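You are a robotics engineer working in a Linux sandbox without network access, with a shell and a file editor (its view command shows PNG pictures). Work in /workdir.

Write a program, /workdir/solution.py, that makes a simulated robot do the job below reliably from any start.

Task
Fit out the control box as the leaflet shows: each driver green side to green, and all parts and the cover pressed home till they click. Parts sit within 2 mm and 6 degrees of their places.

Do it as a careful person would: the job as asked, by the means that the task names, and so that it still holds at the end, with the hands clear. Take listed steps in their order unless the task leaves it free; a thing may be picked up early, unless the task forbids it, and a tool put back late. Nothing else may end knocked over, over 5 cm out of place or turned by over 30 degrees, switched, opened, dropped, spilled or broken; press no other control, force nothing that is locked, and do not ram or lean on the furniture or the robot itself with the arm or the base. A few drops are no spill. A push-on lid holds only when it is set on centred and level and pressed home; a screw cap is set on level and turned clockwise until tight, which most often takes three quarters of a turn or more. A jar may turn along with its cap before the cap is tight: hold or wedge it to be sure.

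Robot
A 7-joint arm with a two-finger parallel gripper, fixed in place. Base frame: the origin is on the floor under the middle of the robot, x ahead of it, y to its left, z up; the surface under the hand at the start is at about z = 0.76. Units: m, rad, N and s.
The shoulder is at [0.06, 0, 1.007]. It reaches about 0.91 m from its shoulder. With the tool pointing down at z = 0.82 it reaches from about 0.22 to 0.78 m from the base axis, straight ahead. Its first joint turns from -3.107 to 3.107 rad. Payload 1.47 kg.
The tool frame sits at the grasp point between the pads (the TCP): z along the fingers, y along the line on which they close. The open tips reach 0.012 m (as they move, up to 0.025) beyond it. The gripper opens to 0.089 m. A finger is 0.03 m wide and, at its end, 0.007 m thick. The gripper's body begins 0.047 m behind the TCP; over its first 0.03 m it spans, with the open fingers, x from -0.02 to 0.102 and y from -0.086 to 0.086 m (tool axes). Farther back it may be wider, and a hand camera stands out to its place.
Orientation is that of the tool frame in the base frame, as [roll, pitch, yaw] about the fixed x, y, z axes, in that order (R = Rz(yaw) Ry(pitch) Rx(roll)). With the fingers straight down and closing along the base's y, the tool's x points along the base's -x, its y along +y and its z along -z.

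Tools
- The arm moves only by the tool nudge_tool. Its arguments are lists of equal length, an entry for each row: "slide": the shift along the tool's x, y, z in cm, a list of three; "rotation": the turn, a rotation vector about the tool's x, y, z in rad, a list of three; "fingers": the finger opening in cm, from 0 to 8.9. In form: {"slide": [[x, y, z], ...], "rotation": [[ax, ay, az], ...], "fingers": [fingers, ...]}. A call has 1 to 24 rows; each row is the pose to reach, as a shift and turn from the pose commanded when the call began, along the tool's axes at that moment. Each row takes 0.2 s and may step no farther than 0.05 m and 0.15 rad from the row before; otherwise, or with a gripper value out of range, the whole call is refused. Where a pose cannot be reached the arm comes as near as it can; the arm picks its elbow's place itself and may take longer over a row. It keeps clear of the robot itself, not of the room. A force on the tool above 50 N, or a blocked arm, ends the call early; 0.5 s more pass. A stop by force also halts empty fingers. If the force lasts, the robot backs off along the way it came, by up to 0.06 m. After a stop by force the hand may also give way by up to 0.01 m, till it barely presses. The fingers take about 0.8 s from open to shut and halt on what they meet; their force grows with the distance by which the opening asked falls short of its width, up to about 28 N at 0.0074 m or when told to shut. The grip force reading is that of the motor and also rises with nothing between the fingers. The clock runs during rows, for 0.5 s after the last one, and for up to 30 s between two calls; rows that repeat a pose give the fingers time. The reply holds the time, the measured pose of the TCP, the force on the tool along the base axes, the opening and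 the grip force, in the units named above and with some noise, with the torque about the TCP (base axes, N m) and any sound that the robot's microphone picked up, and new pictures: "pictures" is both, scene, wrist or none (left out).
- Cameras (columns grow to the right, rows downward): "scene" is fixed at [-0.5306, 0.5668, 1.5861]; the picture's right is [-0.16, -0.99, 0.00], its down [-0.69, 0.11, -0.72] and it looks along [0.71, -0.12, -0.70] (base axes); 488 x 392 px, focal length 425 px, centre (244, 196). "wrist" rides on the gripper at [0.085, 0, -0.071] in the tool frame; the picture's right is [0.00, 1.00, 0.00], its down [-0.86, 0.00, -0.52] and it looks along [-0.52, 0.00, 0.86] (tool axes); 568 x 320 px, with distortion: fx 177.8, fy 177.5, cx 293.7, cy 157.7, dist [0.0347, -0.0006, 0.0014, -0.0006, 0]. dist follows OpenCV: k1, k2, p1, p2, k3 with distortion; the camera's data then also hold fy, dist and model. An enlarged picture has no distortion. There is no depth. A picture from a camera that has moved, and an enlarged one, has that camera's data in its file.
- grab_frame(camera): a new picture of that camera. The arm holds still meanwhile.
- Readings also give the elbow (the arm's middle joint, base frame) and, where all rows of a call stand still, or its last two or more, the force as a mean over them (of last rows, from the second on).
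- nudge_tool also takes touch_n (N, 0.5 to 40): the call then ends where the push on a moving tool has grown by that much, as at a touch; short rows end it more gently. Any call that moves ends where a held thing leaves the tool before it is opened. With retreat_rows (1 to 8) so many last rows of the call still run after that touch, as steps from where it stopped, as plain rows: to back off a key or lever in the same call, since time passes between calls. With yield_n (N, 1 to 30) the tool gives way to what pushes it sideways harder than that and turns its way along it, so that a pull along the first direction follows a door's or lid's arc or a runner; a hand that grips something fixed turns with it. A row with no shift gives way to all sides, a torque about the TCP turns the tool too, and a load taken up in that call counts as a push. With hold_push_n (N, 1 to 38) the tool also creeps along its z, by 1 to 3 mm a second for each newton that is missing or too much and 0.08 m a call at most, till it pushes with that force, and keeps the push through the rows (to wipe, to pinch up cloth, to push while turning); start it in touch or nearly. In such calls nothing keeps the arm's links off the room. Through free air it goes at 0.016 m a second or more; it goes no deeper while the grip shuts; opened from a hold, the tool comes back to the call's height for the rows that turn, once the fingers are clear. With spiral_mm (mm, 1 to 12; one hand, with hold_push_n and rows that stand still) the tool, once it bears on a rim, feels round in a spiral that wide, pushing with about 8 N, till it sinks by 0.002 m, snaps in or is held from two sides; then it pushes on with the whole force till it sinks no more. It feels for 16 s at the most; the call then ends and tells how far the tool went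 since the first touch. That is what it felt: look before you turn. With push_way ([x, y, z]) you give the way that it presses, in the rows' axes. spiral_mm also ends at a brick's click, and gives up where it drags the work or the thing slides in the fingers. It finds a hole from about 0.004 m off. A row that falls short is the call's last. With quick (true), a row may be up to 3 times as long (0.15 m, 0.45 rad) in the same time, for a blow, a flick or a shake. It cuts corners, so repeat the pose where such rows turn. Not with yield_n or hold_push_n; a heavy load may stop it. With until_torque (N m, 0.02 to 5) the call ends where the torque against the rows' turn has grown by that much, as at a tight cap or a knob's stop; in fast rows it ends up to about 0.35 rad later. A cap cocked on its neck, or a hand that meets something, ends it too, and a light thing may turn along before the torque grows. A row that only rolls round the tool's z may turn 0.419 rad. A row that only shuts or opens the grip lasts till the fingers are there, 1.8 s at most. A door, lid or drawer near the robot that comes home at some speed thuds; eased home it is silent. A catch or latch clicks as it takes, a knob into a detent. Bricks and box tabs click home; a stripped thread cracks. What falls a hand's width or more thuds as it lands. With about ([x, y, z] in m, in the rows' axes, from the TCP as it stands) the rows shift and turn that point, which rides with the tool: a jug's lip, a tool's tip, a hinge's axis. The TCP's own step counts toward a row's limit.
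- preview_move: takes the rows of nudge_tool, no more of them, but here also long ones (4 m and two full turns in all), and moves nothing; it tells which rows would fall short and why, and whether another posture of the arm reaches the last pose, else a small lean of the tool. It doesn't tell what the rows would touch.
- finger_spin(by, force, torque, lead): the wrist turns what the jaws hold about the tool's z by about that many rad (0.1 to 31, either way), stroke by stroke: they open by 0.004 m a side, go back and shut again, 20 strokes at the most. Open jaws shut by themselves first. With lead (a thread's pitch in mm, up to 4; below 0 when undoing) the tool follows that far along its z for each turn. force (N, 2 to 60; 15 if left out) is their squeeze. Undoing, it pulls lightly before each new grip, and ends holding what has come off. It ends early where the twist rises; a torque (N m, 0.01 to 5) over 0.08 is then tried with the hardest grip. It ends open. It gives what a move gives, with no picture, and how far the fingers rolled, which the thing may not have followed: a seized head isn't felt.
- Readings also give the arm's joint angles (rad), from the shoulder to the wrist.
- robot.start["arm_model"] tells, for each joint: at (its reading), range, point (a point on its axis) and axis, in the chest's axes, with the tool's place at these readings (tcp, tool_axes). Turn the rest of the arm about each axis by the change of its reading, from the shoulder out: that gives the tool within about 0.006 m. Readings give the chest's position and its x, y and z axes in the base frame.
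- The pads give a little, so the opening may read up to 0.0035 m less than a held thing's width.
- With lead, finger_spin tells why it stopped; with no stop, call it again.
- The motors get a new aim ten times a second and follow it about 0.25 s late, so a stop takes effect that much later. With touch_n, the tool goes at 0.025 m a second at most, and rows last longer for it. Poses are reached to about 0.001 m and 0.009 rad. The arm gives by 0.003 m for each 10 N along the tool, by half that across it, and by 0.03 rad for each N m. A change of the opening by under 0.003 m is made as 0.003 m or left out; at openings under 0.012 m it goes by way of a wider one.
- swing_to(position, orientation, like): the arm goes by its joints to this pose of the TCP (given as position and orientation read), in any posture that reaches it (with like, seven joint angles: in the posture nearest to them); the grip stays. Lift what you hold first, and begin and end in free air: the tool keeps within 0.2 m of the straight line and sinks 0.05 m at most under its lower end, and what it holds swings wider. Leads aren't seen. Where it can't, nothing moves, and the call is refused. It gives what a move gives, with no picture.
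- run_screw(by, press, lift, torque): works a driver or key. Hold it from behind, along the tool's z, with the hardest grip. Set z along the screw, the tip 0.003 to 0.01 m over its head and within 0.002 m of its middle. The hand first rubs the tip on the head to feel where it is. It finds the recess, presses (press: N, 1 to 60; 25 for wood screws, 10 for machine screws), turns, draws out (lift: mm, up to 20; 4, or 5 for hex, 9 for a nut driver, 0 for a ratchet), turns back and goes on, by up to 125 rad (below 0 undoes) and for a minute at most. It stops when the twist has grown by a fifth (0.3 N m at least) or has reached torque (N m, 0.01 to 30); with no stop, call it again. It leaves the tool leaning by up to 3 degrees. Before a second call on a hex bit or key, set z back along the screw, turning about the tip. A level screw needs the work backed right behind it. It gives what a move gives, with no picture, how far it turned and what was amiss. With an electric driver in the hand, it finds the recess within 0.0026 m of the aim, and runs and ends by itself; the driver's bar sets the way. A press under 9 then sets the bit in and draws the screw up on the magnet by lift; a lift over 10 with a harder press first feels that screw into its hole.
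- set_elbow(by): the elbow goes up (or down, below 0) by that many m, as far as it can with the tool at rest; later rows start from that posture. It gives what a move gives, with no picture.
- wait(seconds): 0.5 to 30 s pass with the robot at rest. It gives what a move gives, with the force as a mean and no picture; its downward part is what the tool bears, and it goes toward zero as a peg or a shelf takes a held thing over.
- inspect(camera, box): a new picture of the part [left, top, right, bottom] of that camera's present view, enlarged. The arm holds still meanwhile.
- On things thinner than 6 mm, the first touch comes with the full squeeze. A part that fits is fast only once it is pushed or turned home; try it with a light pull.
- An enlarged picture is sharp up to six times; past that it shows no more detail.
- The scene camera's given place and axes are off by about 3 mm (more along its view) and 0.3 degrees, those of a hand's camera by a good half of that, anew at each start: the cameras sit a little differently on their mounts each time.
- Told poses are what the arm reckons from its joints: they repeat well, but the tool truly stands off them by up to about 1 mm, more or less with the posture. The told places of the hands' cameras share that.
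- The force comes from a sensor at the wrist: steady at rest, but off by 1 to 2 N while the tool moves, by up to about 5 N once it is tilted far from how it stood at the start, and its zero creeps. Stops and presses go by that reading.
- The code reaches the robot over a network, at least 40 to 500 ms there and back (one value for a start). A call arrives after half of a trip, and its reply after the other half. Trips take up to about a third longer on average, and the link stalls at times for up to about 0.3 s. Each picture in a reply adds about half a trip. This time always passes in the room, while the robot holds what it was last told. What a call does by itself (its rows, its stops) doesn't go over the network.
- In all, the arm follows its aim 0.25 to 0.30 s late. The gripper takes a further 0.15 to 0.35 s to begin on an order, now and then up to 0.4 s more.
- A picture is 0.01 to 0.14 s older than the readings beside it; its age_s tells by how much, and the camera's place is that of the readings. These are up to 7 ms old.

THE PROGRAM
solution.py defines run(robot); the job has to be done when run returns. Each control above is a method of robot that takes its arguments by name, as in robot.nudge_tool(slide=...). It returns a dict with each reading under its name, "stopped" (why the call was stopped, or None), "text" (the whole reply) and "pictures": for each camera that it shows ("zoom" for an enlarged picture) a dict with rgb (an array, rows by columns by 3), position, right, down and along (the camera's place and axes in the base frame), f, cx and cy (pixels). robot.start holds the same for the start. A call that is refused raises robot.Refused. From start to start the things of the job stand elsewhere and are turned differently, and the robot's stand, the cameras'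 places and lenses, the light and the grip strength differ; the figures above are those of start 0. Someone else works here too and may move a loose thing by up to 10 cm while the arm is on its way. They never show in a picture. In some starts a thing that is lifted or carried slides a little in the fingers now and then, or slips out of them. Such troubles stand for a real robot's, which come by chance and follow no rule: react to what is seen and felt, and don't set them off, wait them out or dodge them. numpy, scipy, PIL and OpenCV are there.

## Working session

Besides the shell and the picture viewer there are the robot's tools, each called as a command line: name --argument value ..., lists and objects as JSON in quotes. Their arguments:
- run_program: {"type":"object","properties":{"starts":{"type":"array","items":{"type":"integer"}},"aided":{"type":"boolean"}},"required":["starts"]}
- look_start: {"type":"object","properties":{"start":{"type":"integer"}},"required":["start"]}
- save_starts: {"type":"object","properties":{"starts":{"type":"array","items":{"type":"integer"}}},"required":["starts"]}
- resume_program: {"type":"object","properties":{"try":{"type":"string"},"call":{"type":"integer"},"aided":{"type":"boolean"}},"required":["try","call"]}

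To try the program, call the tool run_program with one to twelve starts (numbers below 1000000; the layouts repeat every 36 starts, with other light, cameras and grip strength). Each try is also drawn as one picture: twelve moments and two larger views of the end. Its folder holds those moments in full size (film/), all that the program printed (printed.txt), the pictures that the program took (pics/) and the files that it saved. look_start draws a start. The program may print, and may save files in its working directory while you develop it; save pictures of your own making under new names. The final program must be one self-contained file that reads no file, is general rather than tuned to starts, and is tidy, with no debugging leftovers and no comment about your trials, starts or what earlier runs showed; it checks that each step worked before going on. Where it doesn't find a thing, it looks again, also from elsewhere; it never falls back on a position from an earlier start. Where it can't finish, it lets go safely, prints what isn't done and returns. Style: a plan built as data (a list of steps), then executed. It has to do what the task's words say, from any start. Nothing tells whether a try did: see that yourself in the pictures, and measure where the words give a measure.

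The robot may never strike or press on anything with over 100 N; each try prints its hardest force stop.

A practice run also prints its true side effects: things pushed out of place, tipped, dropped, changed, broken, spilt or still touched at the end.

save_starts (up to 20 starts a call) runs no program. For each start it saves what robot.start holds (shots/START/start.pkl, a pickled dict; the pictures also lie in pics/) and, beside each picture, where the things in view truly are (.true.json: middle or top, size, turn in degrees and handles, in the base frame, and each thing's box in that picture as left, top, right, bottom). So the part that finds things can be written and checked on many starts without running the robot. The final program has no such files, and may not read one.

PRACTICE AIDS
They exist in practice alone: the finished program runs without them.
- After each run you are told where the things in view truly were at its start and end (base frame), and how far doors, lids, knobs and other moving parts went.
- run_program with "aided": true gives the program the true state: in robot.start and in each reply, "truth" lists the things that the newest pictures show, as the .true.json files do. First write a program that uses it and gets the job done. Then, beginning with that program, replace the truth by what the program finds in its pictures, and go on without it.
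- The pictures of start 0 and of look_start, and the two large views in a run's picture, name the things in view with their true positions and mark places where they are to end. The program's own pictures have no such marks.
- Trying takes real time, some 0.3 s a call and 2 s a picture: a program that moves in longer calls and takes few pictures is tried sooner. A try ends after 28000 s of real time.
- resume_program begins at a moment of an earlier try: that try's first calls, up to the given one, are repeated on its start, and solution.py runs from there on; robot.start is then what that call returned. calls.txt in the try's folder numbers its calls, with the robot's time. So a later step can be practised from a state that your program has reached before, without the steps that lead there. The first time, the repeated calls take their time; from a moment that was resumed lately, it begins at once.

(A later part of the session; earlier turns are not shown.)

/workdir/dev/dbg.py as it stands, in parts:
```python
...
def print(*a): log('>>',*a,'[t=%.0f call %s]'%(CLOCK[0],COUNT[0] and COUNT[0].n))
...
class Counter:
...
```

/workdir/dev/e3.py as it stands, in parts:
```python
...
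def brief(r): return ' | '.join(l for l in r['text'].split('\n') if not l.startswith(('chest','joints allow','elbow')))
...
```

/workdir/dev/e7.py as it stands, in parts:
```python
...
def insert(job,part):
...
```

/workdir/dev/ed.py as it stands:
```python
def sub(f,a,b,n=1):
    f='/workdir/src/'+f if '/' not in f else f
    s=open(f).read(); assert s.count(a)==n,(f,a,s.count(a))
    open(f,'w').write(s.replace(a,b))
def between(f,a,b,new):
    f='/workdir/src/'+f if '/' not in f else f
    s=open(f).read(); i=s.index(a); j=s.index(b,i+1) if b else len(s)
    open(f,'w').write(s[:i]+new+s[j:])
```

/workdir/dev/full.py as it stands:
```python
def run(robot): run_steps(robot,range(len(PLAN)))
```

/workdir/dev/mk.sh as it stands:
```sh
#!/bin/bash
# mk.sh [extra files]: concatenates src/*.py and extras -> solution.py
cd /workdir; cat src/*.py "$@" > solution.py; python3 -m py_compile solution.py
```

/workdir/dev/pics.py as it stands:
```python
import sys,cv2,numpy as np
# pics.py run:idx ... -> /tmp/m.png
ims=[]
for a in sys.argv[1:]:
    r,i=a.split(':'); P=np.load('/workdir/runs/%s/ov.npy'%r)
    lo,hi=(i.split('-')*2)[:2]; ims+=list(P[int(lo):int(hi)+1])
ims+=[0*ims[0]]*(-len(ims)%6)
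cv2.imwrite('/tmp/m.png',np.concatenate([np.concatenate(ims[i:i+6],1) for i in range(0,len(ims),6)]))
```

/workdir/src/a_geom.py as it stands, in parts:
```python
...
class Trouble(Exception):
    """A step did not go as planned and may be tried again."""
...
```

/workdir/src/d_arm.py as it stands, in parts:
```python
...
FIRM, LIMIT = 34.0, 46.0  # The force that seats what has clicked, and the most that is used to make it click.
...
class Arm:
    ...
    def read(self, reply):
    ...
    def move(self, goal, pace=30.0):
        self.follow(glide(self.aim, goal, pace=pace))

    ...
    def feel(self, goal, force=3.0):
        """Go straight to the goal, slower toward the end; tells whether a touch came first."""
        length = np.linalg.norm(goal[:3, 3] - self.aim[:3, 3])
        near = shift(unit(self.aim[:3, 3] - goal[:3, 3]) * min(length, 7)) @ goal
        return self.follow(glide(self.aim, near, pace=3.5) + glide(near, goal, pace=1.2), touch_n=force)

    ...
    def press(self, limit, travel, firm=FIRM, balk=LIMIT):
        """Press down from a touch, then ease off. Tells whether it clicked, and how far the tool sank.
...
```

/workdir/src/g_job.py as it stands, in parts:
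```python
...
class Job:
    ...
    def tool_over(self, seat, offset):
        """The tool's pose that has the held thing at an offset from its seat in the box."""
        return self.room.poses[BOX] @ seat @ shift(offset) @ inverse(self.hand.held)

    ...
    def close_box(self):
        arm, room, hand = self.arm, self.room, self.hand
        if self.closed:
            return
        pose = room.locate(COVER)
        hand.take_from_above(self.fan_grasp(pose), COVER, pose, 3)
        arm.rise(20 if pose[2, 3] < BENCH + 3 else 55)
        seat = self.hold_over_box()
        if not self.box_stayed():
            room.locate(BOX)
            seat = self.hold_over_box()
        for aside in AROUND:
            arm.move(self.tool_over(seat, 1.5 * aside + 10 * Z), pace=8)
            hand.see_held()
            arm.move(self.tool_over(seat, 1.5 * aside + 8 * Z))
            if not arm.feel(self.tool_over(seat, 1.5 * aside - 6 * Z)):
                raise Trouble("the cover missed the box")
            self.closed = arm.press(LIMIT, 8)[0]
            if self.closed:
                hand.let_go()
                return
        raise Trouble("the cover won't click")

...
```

```bash
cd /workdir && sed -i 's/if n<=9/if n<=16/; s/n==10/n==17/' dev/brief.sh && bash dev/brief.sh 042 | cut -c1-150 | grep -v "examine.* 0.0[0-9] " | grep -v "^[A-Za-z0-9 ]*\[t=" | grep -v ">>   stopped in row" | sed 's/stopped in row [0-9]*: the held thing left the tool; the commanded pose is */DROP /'
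```

```text
#### 042_start40
    stage [ 618. -420.  760.] head 0.45 edge [544.   0. 760.] cover [ 713. -290.  760.] box [708. -85. 760.] mount [ 1.   0.4 -2.1]
    STOP DROP [] tip [ 620. -418.  789.] F [-0.2 -0.4 -0.1] w 0.0
    STOP DROP [] tip [682. 193. 787.] F [-0.74 -0.78 -0.24] w 0.0
    early touch 7.9 [-1.3 -0.4  0.5]
    >> END cpu 109 rss 411 [(-1, -1), (-1, -1), (-1, -1)] [t=1609 call 746]
#### 042_start42
    stage [ 482. -420.  760.] head 0.30 edge [396.   0. 760.] cover [ 497. -154.  760.] box [513. 115. 760.] mount [ 1.1 -0.2 -2.6]
    UNTANGLE [-2.05 -0.59  2.2   1.8   0.56  1.04 -0.36] -> [0.27 0.1  0.02 1.4  0.   1.64 0.  ]
    examine [454. 234. 768.] 0.34 [455. 250. 768.] tilt 102 head -71 err 1.8,0 pic 7
    STOP stopped in row 3: the force on the tool passed its limit at 50 N (the  ['heard: snap'] tip [506. 143. 788.] F [ 1.22 -0.75 24.66] w 20.299999
    grasp 8.9 tip [527. 361. 775.] z [-0.29  0.07 -0.96] cam -0.2 open 30/20 cov 0.41 strain 0.0 risk 0.0 4.0
    >>   something is in the way [t=415 call 225]
    stage [ 482. -420.  760.] head 0.30 edge [396.   0. 760.] cover [ 496. -156.  760.] box [513. 115. 760.] mount [ 1.3 -0.2 -1.9]
    examine [528. 360. 772.] 0.31 [533. 359. 773.] tilt 102 head 167 err 0.3,0 pic 15
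    STOP DROP ['heard: thud'] tip [531. 178. 850.] F [-0.1 -0.3  0.3] w 0.0
    examine [647.  97. 768.] 0.34 [644.  89. 768.] tilt 102 head 51 err 0.1,0 pic 16
    early touch 18.2 [ 0.4 -0.2  0.5]
    >>   the fingers came down on something [t=527 call 288]
    examine [647.  93. 767.] 0.33 [644.  89. 768.] tilt 102 head 51 err 0.9,0 pic 17
    grasp 8.3 tip [638.  81. 761.] z [ 0.  0. -1.] cam -2.3 open 25/20 cov 0.81 strain 0.5 risk 4.5 0.3
    early touch 18.9 [-0.3 -0.3  0.5]
    >>   the fingers came down on something [t=553 call 301]
    examine [648.  93. 767.] 0.32 [644.  89. 768.] tilt 102 head 51 err 0.9,0 pic 18
    grasp 11.0 tip [638.  81. 761.] z [ 0.  0. -1.] cam 0.9 open 25/20 cov 0.79 strain 0.0 risk 7.2 0.2
    ...
    examine [436. 322. 768.] 0.26 [433. 314. 767.] tilt 104 head 113 err 1.2,2 pic 30
    UNTANGLE [-1.5  -0.44  2.07  2.04  0.48  0.94 -0.4 ] -> [ 0.62  0.1   0.04  1.4  -0.    1.65  0.  ]
    examine [436. 322. 768.] 0.27 [433. 314. 768.] tilt 102 head 113 err 0.7,0 pic 31
    STOP DROP [] tip [ 521. -419.  809.] F [ 0.4 -0.2  0.1] w 0.0
    examine [ 507. -423.  769.] 0.34 [ 487. -373.  762.] tilt 86 head -13 err 0.8,-1 pic 40
    STOP DROP [] tip [521.   2. 807.] F [ 0.8 -0.5  0.5] w 0.0
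    held 0.20 d [ 0.  -0.2 -3.9] [-0.1 -0.1  0.1]  pic 62
    early touch 7.3 [ 0.1 -0.6  0.5]
    >> END cpu 156 rss 429 [(-1, -1), (-1, -1), (-1, -1)] [t=1710 call 926]
#### 042_start43
    stage [ 530. -440.  760.] head 0.30 edge [444.   0. 760.] cover [ 536. -275.  760.] box [540. -37. 760.] mount [0.9 0.8 0.2]
    STOP DROP [] tip [549. 247. 804.] F [ 0.1 -0.2  1.2] w 0.0
    STOP DROP [] tip [ 606. -256.  830.] F [ 0.6 -0.7  0.8] w 0.0
    examine [ 607. -254.  762.] 0.27 [ 612. -234.  772.] tilt 180 head 67 err 0.5,-0 pic 31
    SHOVE [ 611. -234.  772.] -> [ 611. -219.  769.] z [-0. -0. -1.]
    examine [ 611. -219.  769.] 0.20 [ 611. -220.  772.] tilt 180 head -96  pic 33
    examine [ 611. -219.  769.] 0.30 [ 611. -220.  772.] tilt 180 head -99  pic 34
    SHOVE [ 611. -220.  772.] -> [ 611. -205.  769.] z [ 0. -0. -1.]
    held 0.18 d [ 0.1 -0.  -0.1] [ 0.1 -0.1  0. ] tilt 0.1/2 err [ 0.  1. -1.] pic 38
    held 0.36 d [ 0.9 -0.4 -3.9] [0.1 0.1 0.1] tilt 0.2/0 err [-0.  0. -1.] pic 53
    early touch 7.3 [ 0.4 -1.   1.1]
    >> END cpu 121 rss 415 [(-1, -1), (-1, -1), (-1, -1)] [t=1438 call 784]
#### 042_start47
    stage [ 530. -420.  760.] head 0.30 edge [444.   0. 760.] cover [ 581. -101.  760.] box [585.  58. 760.] mount [ 0.4  2.2 -4.1]
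    STOP DROP [] tip [ 569. -418.  813.] F [-0.2 -0.2 -0.1] w 0.0
    >>   the fingers don't hold it as they should [t=386 call 198]
    early touch 14.3 [ 0.3 -0.3  0.3]
    put_aside
    STOP DROP [] tip [ 569. -421.  805.] F [ 0.4 -0.2  0.1] w 0.0
    SHOVE [537. 266. 767.] -> [547. 272. 767.] z [ 0.    0.01 -1.  ]
    STOP DROP [] tip [ 572. -239.  824.] F [-0.2  0.9 -0.5] w 0.0
    held 0.17 d [-0.2 -0.2 -0.1] [ 0.   0.1 -0. ] tilt 0.1/0 err [0. 1. 1.] pic 49
    held 0.19 d [-0.2 -0.1  0.1] [ 0.   0.3 -0.1]  pic 53
    early touch 7.7 [ 0.   1.1 -0.7]
    >> END cpu 119 rss 414 [(-1, -1), (-1, -1), (-1, -1)] [t=1488 call 796]
#### 042_start73
    stage [ 526. -420.  760.] head 0.30 edge [440.   0. 760.] cover [ 576. -123.  760.] box [605. 102. 760.] mount [-1.7 -2.   2.9]
    early touch 7.6 [-0.3  0.   0.4]
    STOP DROP [] tip [ 576. -321.  810.] F [0.1 0.6 0.4] w 0.0
    STOP DROP [] tip [ 542. -418.  782.] F [-0.6  0.5  0.2] w 0.0
    STOP stopped in row 2: the force on the tool passed its limit at 50 N (the  ['heard: snap'] tip [629.  85. 788.] F [0.2 1.2 0.3] w 20.5
    STOP DROP [] tip [566. 173. 807.] F [0.4 0.5 0.2] w 0.0
    STOP DROP [] tip [ 520. -421.  806.] F [0.2 0.8 0.8] w 0.0
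    STOP DROP [] tip [ 571. -278.  817.] F [0.4 1.3 0.4] w 0.0
    STOP DROP [] tip [586. 136. 837.] F [0.3 0.8 0.6] w 0.0
    early touch 7.9 [-0.9  1.3  0.3]
    >> END cpu 133 rss 412 [(-1, -1), (-1, -1), (-1, -1)] [t=1818 call 890]
#### 042_start75
    stage [ 566. -450.  760.] head 0.28 edge [488.  -9. 760.] cover [ 611. -120.  760.] box [672.  50. 760.] mount [ 1.3 -1.5  1.8]
    examine [692. 320. 768.] 0.33 [699. 316. 770.] tilt 91 head 142 err 4.7,7 WRONG pic 14
    SHOVE [772. -77. 769.] -> [766. -57. 768.] z [ 0.29  0.08 -0.95]
    SHOVE [690. 282. 767.] -> [719. 280. 767.] z [-0.  0. -1.]
    early touch 7.7 [-0.5 -0.6  0.3]
    >> END cpu 107 rss 414 [(-1, -1), (-1, -1), (-1, -1)] [t=1397 call 765]
```

```bash
cd /workdir && sed -n '/t=415 call 225/,/fit the extruder/p' runs/042_start42/log.txt | cut -c1-170 | head -70; python3 dev/pics.py 042_start42:14-25
```

```text
>>   something is in the way [t=415 call 225]
   survey
stage [ 482. -420.  760.] head 0.30 edge [396.   0. 760.] cover [ 496. -156.  760.] box [513. 115. 760.] mount [ 1.3 -0.2 -1.9]
== ck 00997_250
  examine [528. 360. 772.] 0.31 [533. 359. 773.] tilt 102 head 167 err 0.3,0 pic 15
   grasp 7.8 tip [543. 362. 776.] z [ 0.68  0.08 -0.73] cam 0.1 open 36/26 cov 0.55 strain 0.1 risk 0.0 0.0
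   gripped w 20.3 held [-9.9  0.8 20.7]
   weight 0.07
     STOP stopped in row 4: the held thing left the tool; the commanded pose is  ['heard: thud'] tip [531. 178. 850.] F [-0.1 -0.3  0.3] w 0.0
     carried up to 230 cpu 1.4
>>   stopped in row 4: the held thing left the tool [t=489 call 266]
== ck 00997_270
  examine [516. 174. 767.] 0.00   pic 15
  examine [647.  97. 768.] 0.34 [644.  89. 768.] tilt 102 head 51 err 0.1,0 pic 16
   grasp 6.9 tip [638.  87. 761.] z [ 0.  0. -1.] cam 0.5 open 36/26 cov 0.86 strain 0.0 risk 3.6 0.0
     early touch 18.2 [ 0.4 -0.2  0.5]
>>   the fingers came down on something [t=527 call 288]
== ck 00997_290
  examine [647.  93. 767.] 0.33 [644.  89. 768.] tilt 102 head 51 err 0.9,0 pic 17
   grasp 8.3 tip [638.  81. 761.] z [ 0.  0. -1.] cam -2.3 open 25/20 cov 0.81 strain 0.5 risk 4.5 0.3
     early touch 18.9 [-0.3 -0.3  0.5]
>>   the fingers came down on something [t=553 call 301]
== ck 00997_303
  examine [648.  93. 767.] 0.32 [644.  89. 768.] tilt 102 head 51 err 0.9,0 pic 18
   grasp 11.0 tip [638.  81. 761.] z [ 0.  0. -1.] cam 0.9 open 25/20 cov 0.79 strain 0.0 risk 7.2 0.2
   SHOVE [644.  89. 768.] -> [648. 101. 767.] z [-0.   -0.48 -0.88]
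  examine [648. 101. 767.] 0.36 [645.  97. 768.] tilt 102 head 54 err 0.6,0 pic 19
   grasp 9.9 tip [639.  95. 761.] z [ 0.  0. -1.] cam 0.6 open 36/26 cov 0.83 strain 0.0 risk 6.5 0.0
     early touch 18.7 [0.5 0.  0.4]
>>   the fingers came down on something [t=618 call 331]
   survey
stage [ 482. -420.  760.] head 0.30 edge [396.   0. 760.] cover [ 497. -156.  760.] box [513. 115. 760.] mount [ 1.3 -0.3 -2.3]
== ck 00997_356
  examine [648. 101. 767.] 0.32 [646.  95. 767.] tilt 102 head 51 err 2.4,-0 pic 20
   grasp 12.6 tip [641. 103. 766.] z [-0.07 -0.19 -0.98] cam 2.8 open 33/28 cov 0.33 strain 0.5 risk 1.3 0.2
   SHOVE [646.  95. 767.] -> [650. 109. 767.] z [-0.   -0.47 -0.88]
  examine [650. 109. 767.] 0.50 [646. 104. 768.] tilt 102 head 51 err 2.4,-0 pic 21
   grasp 11.5 tip [643.  99. 764.] z [ 0.09 -0.07 -0.99] cam 0.9 open 30/20 cov 0.67 strain 0.0 risk 8.8 0.0
     early touch 14.5 [ 0.3 -1.4  1.4]
>>   the fingers came down on something [t=712 call 383]
== ck 00997_385
  examine [649. 109. 766.] 0.25 [646. 104. 766.] tilt 102 head 52 err 3.3,-0 pic 22
  examine [649. 109. 766.] 0.35 [645. 105. 768.] tilt 102 head 50 err 1.4,0 pic 23
   grasp 5.8 tip [651. 113. 771.] z [ 0.43  0.53 -0.73] cam -2.3 open 30/20 cov 0.74 strain 0.2 risk 1.2 0.0
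   gripped w 20.3 held [ 9.8  0.  20.4]
   weight 0.23
  examine [ 476. -421.  767.] 0.48 [ 482. -419.  768.] tilt 102 head -163 err 0.6,0 pic 24
   gripped w 20.3 held [-7.1  0.  26.9]
  examine [ 491. -420.  771.] 0.49 [ 493. -420.  765.] tilt 0 head -163 err 1.3,0 pic 25
   grasp 0.4 tip [ 493. -420.  766.] z [ 0. -0. -1.] cam 0.3 open 30/20 cov 0.90 strain 0.1 risk 0.0 0.0
   gripped w 20.3 held [-0.2 -0.  24.6]
   weight 0.02
   held 0.47 d [ 0.7  0.3 -0.1] [-0.3  0.3  0.2] tilt 0.4/0 err [2. 0. 0.] pic 26
   box True 0.45 d [ 0.2 -0.4  0.1] [-0.  -0.  -0.1]
   box True 0.45 d [ 0.   0.1 -0. ] [-0.1 -0.  -0. ]
   held 0.43 d [ 0.2  0.1 -0.2] [0.3 0.2 0.2] tilt 0.5/0 err [ 1. -0. -1.] pic 27
   held 0.39 d [ 0.2 -0.  -0.2] [-0.1  0.1  0. ] tilt 0.2/0 err [ 1.  1. -0.] pic 28
   rim d [-0.5  0.1  0.6]
   press (False, np.float64(4.4)) z0 793.8 1.3@2 2.2@6 2.7@9 3.6@13 3.9@16 5.5@16 5.5@21 5.6@26 5.6@32 5.7@35 5.7@41 side 2
   press (True, np.float64(2.6)) z0 806.1 0.1@4 0.4@8 1.8@10 2.2@14 2.5@18 2.6@23 2.6@26 2.6@29 2.7@36 side 3
   sits True share 0.87 sup 0.28 [-1.  0. -1.] pic 29
>> fit the extruder driver [t=908 call 488]
```

View /tmp/m.png

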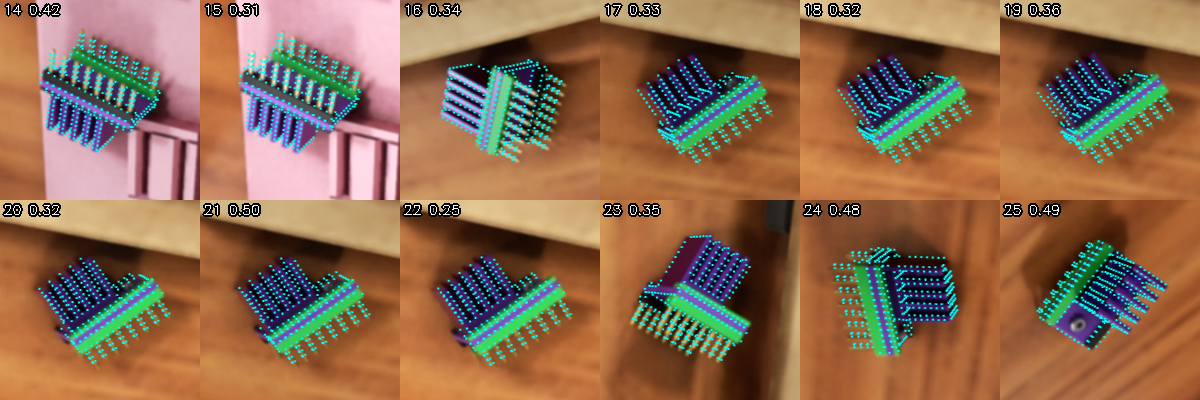

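```bash
cd /workdir && grep -l BUG runs/0[34]*/log.txt; for f in runs/04[12]*/log.txt; do sed -n '/put on the cover/,$p' $f | grep "  press" | cut -c1-230; done; cat src/*.py > /tmp/all.py; python3 - <<'E'
import re,ast,collections
s=open('/tmp/all.py').read(); t=ast.parse(s)
words=collections.Counter(re.findall(r'[A-Za-z_]\w*',re.sub(r'"""(.|\n)*?"""|#.*','',s)))
print([w for w,c in words.items() if c==1 and (re.search(r'(def|class) %s\b'%w,s) or re.search(r'^\s*(self\.)?%s\b.*='%w,s,re.M))])
for f in ast.walk(t):
    if isinstance(f,ast.FunctionDef):
        st={n.id for n in ast.walk(f) if isinstance(n,ast.Name) and isinstance(n.ctx,ast.Store)}|{a.arg for a in f.args.args}
        ld={n.id for n in ast.walk(f) if isinstance(n,ast.Name) and isinstance(n.ctx,ast.Load)}
        if st-ld-{'_','self'}: print(f.name,st-ld)
E
sed -n 268,290p src/e_room.py
```

```text
   press (True, np.float64(1.4)) z0 821.1 0.1@2 0.2@5 0.3@8 0.3@11 0.3@15 0.4@18 1.5@19 1.5@22 1.5@26 1.5@28 1.5@32 1.5@34 side 2
   press (True, np.float64(1.8)) z0 821.2 0.1@4 0.4@7 0.5@10 0.8@12 1.8@15 1.8@18 1.8@21 1.8@24 1.8@27 1.9@31 1.9@34 1.9@38 side 4
   press (True, np.float64(1.4)) z0 823.6 2.5@-1 2.7@2 2.8@5 2.9@8 2.9@11 3.8@12 3.8@15 3.8@18 3.8@21 3.9@25 3.9@28 3.9@30 3.9@34 3.9@36 side 3
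   press (True, np.float64(1.7)) z0 821.3 0.2@3 0.5@6 0.7@8 0.8@13 1.0@15 1.1@19 1.9@21 1.9@26 1.9@29 1.9@31 1.9@35 side 3
   press (True, np.float64(1.7)) z0 821.0 0.0@3 0.3@5 0.4@10 0.4@12 0.5@16 0.8@19 0.9@22 1.6@25 1.6@28 1.6@31 1.7@35 side 3
   press (True, np.float64(1.4)) z0 821.2 0.1@3 0.2@6 0.3@8 0.3@11 0.3@14 0.4@16 0.4@19 0.4@21 0.5@24 1.4@27 1.4@28 1.4@31 1.5@34 side 4
   press (True, np.float64(1.4)) z0 822.5 0.2@3 0.2@6 0.3@9 0.3@12 0.6@15 1.4@17 1.4@19 1.4@22 1.4@25 1.4@28 1.5@31 1.5@33 1.6@37 side 5
   press (True, np.float64(1.5)) z0 825.8 0.1@4 0.3@7 0.4@11 0.4@14 0.6@19 1.3@21 1.3@25 1.4@28 1.4@31 1.6@36 side 3
   press (True, np.float64(1.6)) z0 821.5 0.4@4 0.5@8 0.9@12 1.1@14 1.9@17 1.9@21 1.9@23 1.9@28 1.9@31 2.0@35 side 3
   press (True, np.float64(1.6)) z0 820.6 0.3@3 0.5@5 0.5@8 1.8@12 1.8@14 1.8@18 1.9@21 1.9@25 1.9@27 1.9@31 1.9@34 side 3
   press (True, np.float64(1.6)) z0 821.5 0.2@4 0.4@6 0.5@10 0.6@12 0.6@15 0.7@19 0.8@21 1.7@24 1.7@27 1.8@31 1.8@33 1.8@37 side 4
   press (True, np.float64(1.2)) z0 821.6 0.2@3 0.3@6 0.4@10 0.4@12 0.7@14 1.3@17 1.3@20 1.3@21 1.4@26 1.4@28 1.4@32 1.4@34 side 4
['run']
    def doubts(self, place):
        """How often something near this place has proved not to be the part that was sought."""
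        return sum(gap(place, other) < 30 for other in self.doubted)

    def patches(self, colour, views, grid):
        """Patches of a colour as (score, place) pairs, with less weight on those that proved to be something else."""
        found = []
        for view in views:
            for score, place in spots(view, colour, grid):
                rise = surface(self.things(), place[None])[0] + 8 - place[2]
                place = place + (view.eye - place) * rise / (view.eye[2] - place[2])
                found.append((score * 0.3 ** self.doubts(place), place))
        return found

    def sightings(self, colour, near=None):
        """Where a colour shows, the likeliest first: in the survey, or else in a new scan around a point."""
        if near is None:
            found = [(score * np.interp(self.depth(place), (280, 360), (1, 0.4)), place)
                     for score, place in self.patches(colour, self.details, bench_grid(self.edge, 2, 8, (0, 560)))
                     if all(gap(place, other) > 16 for other in self.emptied)]
        else:
            spot = near * [1, 1, 0] + Z * BENCH
            found = self.patches(colour, self.scan(spot), spot + 8 * Z + square(160, 2))
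```

```bash
cd /workdir && python3 - <<'E'
import sys; sys.path.insert(0,'dev')
from ed import *
sub('g_job.py','''            arm.move(self.tool_over(seat, 1.5 * aside + 8 * Z))
            if not arm.feel(self.tool_over(seat, 1.5 * aside - 6 * Z)):
                raise Trouble("the cover missed the box")
            self.closed = arm.press(LIMIT, 8)[0]
''','''            arm.move(self.tool_over(seat, 1.5 * aside + 8 * Z))
            clicks = arm.clicks
            if not arm.feel(self.tool_over(seat, 1.5 * aside - 6 * Z)):
                raise Trouble("the cover missed the box")
            arm.press(LIMIT, 8)
            self.closed = arm.clicks > clicks
''')
E
bash dev/mk.sh dev/dbg.py dev/full.py
```

```text
(no output)
```

run_program --starts '[20,21,22,23,24,25]' --aided true

```text
start 20: the program ran to its end; ended at 1633 s after 812 calls; force stops 0; side effects: none; picture: runs/043_start20/film.png
truly, at the start (base frame, m): control box middle [0.704, 0.078, 0.774], turned -87.0 degrees; motor driver middle [0.693, 0.2, 0.77], turned -54.0 degrees; motor driver middle [0.685, 0.257, 0.772], turned -116.0 degrees; motor driver middle [0.77, -0.023, 0.767], turned 172.0 degrees; extruder driver middle [0.578, 0.329, 0.767], turned 135.0 degrees; ten-amp fuse middle [0.591, 0.154, 0.762], turned 47.0 degrees; twenty-amp fuse middle [0.619, 0.173, 0.762], turned -146.0 degrees; bed relay middle [0.798, 0.214, 0.768], turned 140.0 degrees; fan cover middle [0.669, -0.145, 0.789], turned 153.0 degrees
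truly, at the end (base frame, m): control box middle [0.704, 0.078, 0.774], turned -87.0 degrees; motor driver middle [0.727, 0.124, 0.792], turned -87.0 degrees; motor driver middle [0.73, 0.064, 0.792], turned -87.0 degrees; motor driver middle [0.728, 0.094, 0.792], turned -87.0 degrees; extruder driver middle [0.731, 0.034, 0.792], turned -87.0 degrees; ten-amp fuse middle [0.681, 0.122, 0.79], turned -87.0 degrees; bed relay middle [0.683, 0.061, 0.797], turned 92.0 degrees; fan cover middle [0.704, 0.078, 0.806], turned 93.0 degrees; flux brush middle [0.815, 0.09, 0.769], turned -90.0 degrees; test cradle clamp middle [0.9, 0.057, 0.847], turned to 105.0 degrees (shut 0.0, open 105.0); lithium cell middle [0.848, 0.169, 0.769], turned -85.0 degrees; test cradle middle [0.905, -0.01, 0.776], turned -90.0 degrees; antistatic holder middle [0.695, 0.294, 0.766], turned -88.0 degrees; black banana plug middle [0.943, 0.01, 0.793], turned -90.0 degrees; red banana plug middle [0.943, -0.03, 0.793], turned -90.0 degrees; black test lead middle [0.962, 0.051, 0.775]
truly, parts that move: test cradle clamp turns from 0 (shut) to 105 (open) degrees: 105 at the start, 105 to 105 on the way, 105 at the end; soldering station power switch turns from -12 (shut) to 12 (open) degrees: -12 at the start, -12 to -12 on the way, -12 at the end; reflow hot plate power switch turns from -12 (shut) to 12 (open) degrees: -12 at the start, -12 to -12 on the way, -12 at the end; reflow hot plate start button slides from 0 (shut) to 3 (open) mm: -0 at the start, -0 to -0 on the way, -0 at the end

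start 21: the program ran to its end; ended at 1507 s after 721 calls; force stops 1, the hardest at 50 N; side effects: none; picture: runs/043_start21/film.png
truly, at the start (base frame, m): control box middle [0.636, -0.05, 0.774], turned -90.0 degrees; motor driver middle [0.501, -0.078, 0.767], turned 13.0 degrees; motor driver middle [0.584, 0.207, 0.772], turned -142.0 degrees; motor driver middle [0.637, 0.054, 0.767], turned 167.0 degrees; extruder driver middle [0.487, 0.175, 0.767], turned 47.0 degrees; ten-amp fuse middle [0.508, 0.048, 0.762], turned 127.0 degrees; twenty-amp fuse middle [0.538, -0.136, 0.762], turned -84.0 degrees; bed relay middle [0.691, 0.154, 0.768], turned 115.0 degrees; fan cover middle [0.585, -0.306, 0.789], turned -83.0 degrees; antistatic holder middle [0.601, 0.178, 0.766], turned -85.0 degrees
truly, at the end (base frame, m): control box middle [0.636, -0.05, 0.774], turned -90.0 degrees; motor driver middle [0.661, -0.005, 0.792], turned -90.0 degrees; motor driver middle [0.661, -0.065, 0.792], turned -90.0 degrees; motor driver middle [0.661, -0.035, 0.792], turned -90.0 degrees; extruder driver middle [0.661, -0.095, 0.792], turned -90.0 degrees; ten-amp fuse middle [0.614, -0.005, 0.79], turned -90.0 degrees; bed relay middle [0.615, -0.066, 0.797], turned 90.0 degrees; fan cover middle [0.636, -0.05, 0.806], turned -90.0 degrees; flux brush middle [0.715, -0.06, 0.769], turned -90.0 degrees; test cradle clamp middle [0.8, -0.093, 0.847], turned to 105.0 degrees (shut 0.0, open 105.0); lithium cell middle [0.748, 0.019, 0.769], turned -85.0 degrees; lithium cell middle [0.811, 0.009, 0.769], turned -85.0 degrees; test cradle middle [0.805, -0.16, 0.776], turned -90.0 degrees; black test lead middle [0.862, -0.099, 0.775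]; driver board middle [0.755, 0.14, 0.764], turned -82.0 degrees; antistatic holder middle [0.601, 0.178, 0.766], turned -85.0 degrees
truly, parts that move: test cradle clamp turns from 0 (shut) to 105 (open) degrees: 105 at the start, 105 to 105 on the way, 105 at the end; bench power supply volts dial turns from 0 (shut) to 270 (open) degrees: 0 at the start, 0 to 0 on the way, 0 at the end; soldering station power switch turns from -12 (shut) to 12 (open) degrees: -12 at the start, -12 to -12 on the way, -12 at the end; soldering station heat dial turns from 0 (shut) to 180 (open) degrees: 0 at the start, 0 to 0 on the way, 0 at the end; heat gun trigger slides from 0 (shut) to 8 (open) mm: -0 at the start, -0 to -0 on the way, -0 at the end

start 22: the program ran to its end; ended at 1423 s after 669 calls; force stops 0; side effects: none; picture: runs/043_start22/film.png
truly, at the start (base frame, m): control box middle [0.619, -0.05, 0.774], turned 87.0 degrees; motor driver middle [0.63, 0.142, 0.772], turned -1.0 degrees; motor driver middle [0.715, 0.137, 0.767], turned -77.0 degrees; motor driver middle [0.685, 0.075, 0.767], turned -146.0 degrees; extruder driver middle [0.495, 0.031, 0.767], turned 32.0 degrees; ten-amp fuse middle [0.702, 0.196, 0.762], turned 30.0 degrees; twenty-amp fuse middle [0.463, 0.212, 0.762], turned 91.0 degrees; bed relay middle [0.606, 0.185, 0.773], turned 15.0 degrees; fan cover middle [0.596, -0.329, 0.789], turned 96.0 degrees; flux brush middle [0.715, -0.06, 0.769], turned -90.0 degrees; test cradle clamp middle [0.8, -0.093, 0.847], turned to 105.0 degrees (shut 0.0, open 105.0)
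truly, at the end (base frame, m): control box middle [0.619, -0.051, 0.774], turned 87.0 degrees; motor driver middle [0.592, -0.094, 0.792], turned 87.0 degrees; motor driver middle [0.595, -0.035, 0.792], turned 87.0 degrees; motor driver middle [0.594, -0.065, 0.792], turned 87.0 degrees; extruder driver middle [0.596, -0.005, 0.792], turned 87.0 degrees; ten-amp fuse middle [0.638, -0.097, 0.79], turned 87.0 degrees; twenty-amp fuse middle [0.639, -0.069, 0.79], turned 87.0 degrees; bed relay middle [0.641, -0.036, 0.797], turned -93.0 degrees; fan cover middle [0.619, -0.051, 0.806], turned 87.0 degrees; flux brush middle [0.715, -0.06, 0.769], turned -90.0 degrees; test cradle clamp middle [0.8, -0.093, 0.847], turned to 105.0 degrees (shut 0.0, open 105.0); lithium cell middle [0.748, 0.019, 0.769], turned -85.0 degrees; antistatic holder middle [0.592, 0.14, 0.766], turned -90.0 degrees; lithium cell middle [0.811, 0.009, 0.769], turned -85.0 degrees; test cradle middle [0.805, -0.16, 0.776], turned -90.0 degrees; driver board middle [0.755, 0.14, 0.764], turned -82.0 degrees
truly, parts that move: test cradle clamp turns from 0 (shut) to 105 (open) degrees: 105 at the start, 105 to 105 on the way, 105 at the end; soldering station power switch turns from -12 (shut) to 12 (open) degrees: -12 at the start, -12 to -12 on the way, -12 at the end; soldering station heat dial turns from 0 (shut) to 180 (open) degrees: 0 at the start, 0 to 0 on the way, 0 at the end; heat gun trigger slides from 0 (shut) to 8 (open) mm: -0 at the start, -0 to -0 on the way, -0 at the end; reflow hot plate power switch turns from -12 (shut) to 12 (open) degrees: -12 at the start, -12 to -12 on the way, -12 at the end

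start 23: the program ran to its end; ended at 4609 s after 2070 calls; force stops 0; side effects: none; picture: runs/043_start23/film.png
truly, at the start (base frame, m): control box middle [0.661, 0.028, 0.774], turned -91.0 degrees; motor driver middle [0.712, 0.268, 0.767], turned -12.0 degrees; motor driver middle [0.537, -0.018, 0.767], turned 148.0 degrees; motor driver middle [0.527, 0.241, 0.767], turned 89.0 degrees; ten-amp fuse middle [0.728, 0.161, 0.762], turned -152.0 degrees; twenty-amp fuse middle [0.532, 0.312, 0.762], turned 167.0 degrees; bed relay middle [0.757, 0.261, 0.768], turned 164.0 degrees; fan cover middle [0.679, -0.164, 0.789], turned 1.0 degrees; antistatic holder middle [0.642, 0.24, 0.766], turned -90.0 degrees; flux brush middle [0.765, 0.04, 0.769], turned -90.0 degrees
truly, at the end (base frame, m): control box middle [0.661, 0.028, 0.774], turned -91.0 degrees; motor driver middle [0.686, 0.013, 0.792], turned -91.0 degrees; motor driver middle [0.687, 0.043, 0.792], turned -91.0 degrees; motor driver middle [0.687, 0.073, 0.792], turned -91.0 degrees; extruder driver middle [0.686, -0.017, 0.792], turned -90.0 degrees; ten-amp fuse middle [0.641, 0.073, 0.79], turned -91.0 degrees; bed relay middle [0.64, 0.012, 0.797], turned 89.0 degrees; fan cover middle [0.661, 0.028, 0.806], turned 89.0 degrees; flux brush middle [0.765, 0.04, 0.769], turned -90.0 degrees; test cradle clamp middle [0.85, 0.007, 0.847], turned to 105.0 degrees (shut 0.0, open 105.0); lithium cell middle [0.798, 0.119, 0.769], turned -85.0 degrees; test cradle middle [0.855, -0.06, 0.776], turned -90.0 degrees; lithium cell middle [0.861, 0.109, 0.769], turned -85.0 degrees; antistatic holder middle [0.642, 0.24, 0.766], turned -90.0 degrees; black test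 lead middle [0.912, 0.001, 0.775]; driver board middle [0.805, 0.24, 0.764], turned -82.0 degrees
truly, parts that move: test cradle clamp turns from 0 (shut) to 105 (open) degrees: 105 at the start, 105 to 105 on the way, 105 at the end; bench power supply volts dial turns from 0 (shut) to 270 (open) degrees: 0 at the start, 0 to 0 on the way, 0 at the end; heat gun trigger slides from 0 (shut) to 8 (open) mm: -0 at the start, -0 to -0 on the way, -0 at the end; soldering station heat dial turns from 0 (shut) to 180 (open) degrees: 0 at the start, 0 to 0 on the way, 0 at the end; soldering station power switch turns from -12 (shut) to 12 (open) degrees: -12 at the start, -12 to -12 on the way, -12 at the end; bench power supply power switch turns from -12 (shut) to 12 (open) degrees: -12 at the start, -12 to -12 on the way, -12 at the end; heat gun power switch turns from -12 (shut) to 12 (open) degrees: -12 at the start, -12 to -12 on the way, -12 at the end; cell charger test button slides from 0 (shut) to 3 (open) mm: -0 at the start, -0 to -0 on the way, -0 at the end

start 24: the program ran to its end; ended at 1644 s after 863 calls; force stops 1, the hardest at 50 N; side effects: none; picture: runs/043_start24/film.png
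truly, at the start (base frame, m): control box middle [0.622, 0.071, 0.774], turned -172.0 degrees; motor driver middle [0.513, -0.065, 0.767], turned 53.0 degrees; motor driver middle [0.567, 0.259, 0.767], turned 82.0 degrees; motor driver middle [0.754, 0.15, 0.767], turned -6.0 degrees; extruder driver middle [0.684, -0.022, 0.767], turned 177.0 degrees; ten-amp fuse middle [0.685, 0.24, 0.767], turned 64.0 degrees; twenty-amp fuse middle [0.514, 0.165, 0.762], turned 149.0 degrees; bed relay middle [0.646, -0.031, 0.768], turned -170.0 degrees; fan cover middle [0.672, -0.189, 0.789], turned -75.0 degrees; control box leaflet middle [0.643, 0.596, 0.893], turned -87.0 degrees
truly, at the end (base frame, m): control box middle [0.622, 0.071, 0.774], turned -172.0 degrees; motor driver middle [0.611, 0.044, 0.792], turned -172.0 degrees; motor driver middle [0.64, 0.048, 0.792], turned -172.0 degrees; motor driver middle [0.67, 0.052, 0.792], turned -172.0 degrees; extruder driver middle [0.581, 0.04, 0.792], turned -172.0 degrees; ten-amp fuse middle [0.664, 0.098, 0.79], turned 7.0 degrees; twenty-amp fuse middle [0.636, 0.094, 0.79], turned -172.0 degrees; bed relay middle [0.603, 0.09, 0.797], turned 8.0 degrees; fan cover middle [0.622, 0.071, 0.806], turned 8.0 degrees; flux brush middle [0.765, 0.04, 0.769], turned -90.0 degrees; antistatic holder middle [0.642, 0.24, 0.766], turned -90.0 degrees; lithium cell middle [0.798, 0.119, 0.769], turned -85.0 degrees; test cradle clamp middle [0.85, 0.007, 0.847], turned to 105.0 degrees (shut 0.0, open 105.0); lithium cell middle [0.861, 0.109, 0.769], turned -85.0 degrees; driver board middle [0.805, 0.24, 0.764], turned -82.0 degrees; test cradle middle [0.855, -0.06, 0.776], turned -90.0 degrees
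truly, parts that move: test cradle clamp turns from 0 (shut) to 105 (open) degrees: 105 at the start, 105 to 105 on the way, 105 at the end; soldering station heat dial turns from 0 (shut) to 180 (open) degrees: 0 at the start, 0 to 0 on the way, 0 at the end; reflow hot plate power switch turns from -12 (shut) to 12 (open) degrees: -12 at the start, -12 to -12 on the way, -12 at the end

start 25: the program ran to its end; ended at 1373 s after 726 calls; force stops 0; side effects: none; picture: runs/043_start25/film.png
truly, at the start (base frame, m): control box middle [0.655, -0.074, 0.774], turned 172.0 degrees; motor driver middle [0.579, 0.049, 0.767], turned 178.0 degrees; motor driver middle [0.637, 0.169, 0.772], turned -90.0 degrees; motor driver middle [0.738, 0.115, 0.767], turned -147.0 degrees; extruder driver middle [0.533, -0.037, 0.767], turned 17.0 degrees; ten-amp fuse middle [0.648, 0.14, 0.767], turned 149.0 degrees; twenty-amp fuse middle [0.717, 0.203, 0.762], turned -174.0 degrees; bed relay middle [0.541, 0.113, 0.768], turned 20.0 degrees; fan cover middle [0.625, -0.244, 0.789], turned 52.0 degrees; antistatic holder middle [0.642, 0.19, 0.766], turned -90.0 degrees; flux brush middle [0.765, -0.01, 0.769], turned -90.0 degrees; lithium cell middle [0.798, 0.069, 0.769], turned -85.0 degrees; test cradle clamp middle [0.85, -0.043, 0.847], turned to 105.0 degrees (shut 0.0, open 105.0)
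truly, at the end (base frame, m): control box middle [0.655, -0.074, 0.774], turned 172.0 degrees; motor driver middle [0.666, -0.101, 0.792], turned 172.0 degrees; motor driver middle [0.636, -0.097, 0.792], turned 172.0 degrees; motor driver middle [0.696, -0.105, 0.792], turned 172.0 degrees; extruder driver middle [0.607, -0.093, 0.792], turned 172.0 degrees; ten-amp fuse middle [0.702, -0.06, 0.79], turned 172.0 degrees; twenty-amp fuse middle [0.675, -0.056, 0.79], turned 173.0 degrees; bed relay middle [0.642, -0.051, 0.797], turned -8.0 degrees; fan cover middle [0.655, -0.074, 0.806], turned -8.0 degrees; flux brush middle [0.765, -0.01, 0.769], turned -90.0 degrees; test cradle clamp middle [0.85, -0.043, 0.847], turned to 105.0 degrees (shut 0.0, open 105.0); test cradle middle [0.855, -0.11, 0.776], turned -90.0 degrees; lithium cell middle [0.798, 0.069, 0.769], turned -85.0 degrees; sensor board middle [0.785, -0.26, 0.764], turned -85.0 degrees; lithium cell middle [0.861, 0.059, 0.769], turned -85.0 degrees; black test lead middle [0.912, -0.049, 0.775]
truly, parts that move: test cradle clamp turns from 0 (shut) to 105 (open) degrees: 105 at the start, 105 to 105 on the way, 105 at the end; heat gun trigger slides from 0 (shut) to 8 (open) mm: -0 at the start, -0 to -0 on the way, -0 at the end
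```

```bash
cd /workdir && cat > dev/b.sh <<'E'
#!/bin/bash
bash /workdir/dev/brief.sh "$@" | cut -c1-150 | grep -v "examine.* 0.0[0-9] " | grep -v "^[A-Za-z0-9 ]*\[t=" | grep -v ">>   stopped in row" | sed 's/stopped in row [0-9]*: the held thing left the tool; the commanded pose is */DROP /'
E
bash dev/b.sh 043_start2[01245]; grep -n ">>" runs/043_start23/log.txt | cut -c1-150
```

```text
#### 043_start20
    stage [ 630. -400.  760.] head 0.45 edge [544.   0. 760.] cover [ 672. -146.  760.] box [704.  78. 760.] mount [0.2 1.3 2.1]
    STOP DROP [] tip [677. -39. 828.] F [ 0.3  0.4 -0.3] w 0.0
    early touch 8.5 [0.  0.1 0.8]
    STOP DROP [] tip [ 628. -401.  791.] F [0.1 0.1 0.9] w 0.0
    STOP DROP [] tip [ 616. -406.  781.] F [0.1 0.2 0.3] w 0.0
    >>   out of reach [t=1361 call 672]
    early touch 15.4 [-0.6  0.2  3.6]
    put_aside
    STOP DROP [] tip [ 630. -401.  780.] F [-0.2  0.2  0.2] w 0.0
    early touch 7.5 [-0.6  0.6  0.8]
    >> END cpu 143 rss 418 [(-1, -1), (-1, -1), (-1, -1)] [t=1632 call 812]
#### 043_start21
    stage [ 530. -460.  760.] head 0.30 edge [444.   0. 760.] cover [ 589. -310.  760.] box [636. -49. 760.] mount [ 0.5 -0.4  3. ]
    STOP stopped in row 3: the force on the tool passed its limit at 50 N (the  ['heard: snap'] tip [667.  -5. 803.] F [-0.75  1.4  33.58] w 0.0
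    >>   the fingers don't hold it as they should [t=912 call 428]
    >>   the fingers caught hold of something else [t=1274 call 605]
    early touch 9.4 [ 1.3  0.5 -2.4]
    >> END cpu 125 rss 414 [(-1, -1), (-1, -1), (-1, -1)] [t=1507 call 721]
#### 043_start22
    stage [ 530. -480.  760.] head 0.30 edge [444.   0. 760.] cover [ 597. -330.  760.] box [619. -50. 760.] mount [1.5 0.6 0.7]
    examine [632. 139. 773.] 0.24 [625. 142. 773.] tilt 102 head -2 err 0.3,0 pic 0
    early touch 7.7 [ 0.  -0.2  0. ]
    >> END cpu 117 rss 414 [(-1, -1), (-1, -1), (-1, -1)] [t=1422 call 669]
#### 043_start24
    stage [ 578. -440.  760.] head 0.30 edge [492.   0. 760.] cover [ 671. -189.  760.] box [622.  71. 760.] mount [-0.4  0.3 -1.6]
    STOP DROP [] tip [704. -68. 832.] F [-0.2  0.   0. ] w 0.0
    examine [704. -67. 767.] 0.27 [737. -92. 771.] tilt 120 head -168 err 0.4,1 pic 1
    STOP DROP [] tip [ 616. -439.  810.] F [ 0.1  -0.15  0.17] w 0.0
    STOP DROP [] tip [ 578. -442.  791.] F [ 0.2 -0.1 -0.4] w 0.0
    examine [ 568. -445.  771.] 0.35 [ 557. -445.  777.] tilt 180 head 16 err 1.0,-0 pic 5
    STOP DROP [] tip [618.  -4. 827.] F [ 0.5 -0.5 -0.3] w 0.0
    STOP stopped in row 3: the force on the tool passed its limit at 50 N (the  ['heard: snap'] tip [611.  45. 787.] F [ 0.03  0.27 24.15] w 20.400000
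    SHOVE [686. 244. 767.] -> [713. 248. 766.] z [ 0. -0. -1.]
    held 0.17 d [ 0.2 -0.  -0.2] [-0.1 -0.1 -0.2]  pic 60
    held 0.16 d [-0.1 -0.  -0.1] [-0.1  0.1 -0.1]  pic 61
    early touch 7.4 [ 0.4  0.1 -0.5]
    >> END cpu 159 rss 420 [(-1, -1), (-1, -1), (-1, -1)] [t=1644 call 863]
#### 043_start25
    stage [ 578. -440.  760.] head 0.30 edge [492.   0. 760.] cover [ 627. -243.  760.] box [655. -74. 760.] mount [-1.  -0.2 -1.3]
    early touch 8.1 [-0.3  0.1  0.8]
    early touch 7.2 [-0.6  0.   0.6]
    held 0.19 d [ 0.2 -0.  -0.1] [-0.1  0.   0.1] tilt 0.3/0 err [ 0.  0. -0.] pic 19
    SHOVE [646. 142. 767.] -> [648. 150. 767.] z [ 0.  0. -1.]
    held 0.19 d [ 0.   0.1 -0.2] [0.  0.1 0.1]  pic 49
    early touch 7.0 [-0.9 -0.1 -0.2]
    >> END cpu 123 rss 413 [(-1, -1), (-1, -1), (-1, -1)] [t=1373 call 726]
1:>> look the bench over [t=0 call 0]
4:>> bring the box within reach [t=43 call 24]
5:>> fit the X driver [t=43 call 24]
17:>>   the fingers caught hold of something else [t=188 call 78]
34:>> fit the Y driver [t=348 call 163]
41:>>   stopped in row 19: the held thing left the tool [t=387 call 177]
53:>>   the fingers don't hold it as they should [t=528 call 232]
69:>> fit the Z driver [t=629 call 281]
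76:>>   stopped in row 12: the held thing left the tool [t=683 call 299]
81:>>   the fingers don't hold it as they should [t=732 call 321]
92:>>   the fingers don't hold it as they should [t=866 call 374]
114:>> fit the extruder driver [t=1057 call 460]
129:>>   the extruder driver is nowhere to be seen [t=1322 call 577]
145:>>   the extruder driver is nowhere to be seen [t=1625 call 707]
161:>>   the extruder driver is nowhere to be seen [t=1901 call 828]
176:>>   the extruder driver is nowhere to be seen [t=2174 call 944]
196:>>   the extruder driver is nowhere to be seen [t=2478 call 1095]
213:>>   the extruder driver is nowhere to be seen [t=2744 call 1218]
229:>>   the extruder driver is nowhere to be seen [t=3026 call 1342]
246:>>   the extruder driver is nowhere to be seen [t=3263 call 1456]
263:>>   the extruder driver is nowhere to be seen [t=3564 call 1592]
279:>>   the extruder driver is nowhere to be seen [t=3816 call 1710]
299:>> fit the 10 A fuse [t=4039 call 1800]
316:>> fit the 20 A fuse [t=4202 call 1876]
333:>> fit the bed relay [t=4362 call 1952]
350:>> put on the cover [t=4539 call 2035]
360:>> take the hand away [t=4607 call 2069]
362:>> END cpu 499 rss 599 [(-1, -1), (-1, -1), (-1, -1)] [t=4609 call 2070]
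```

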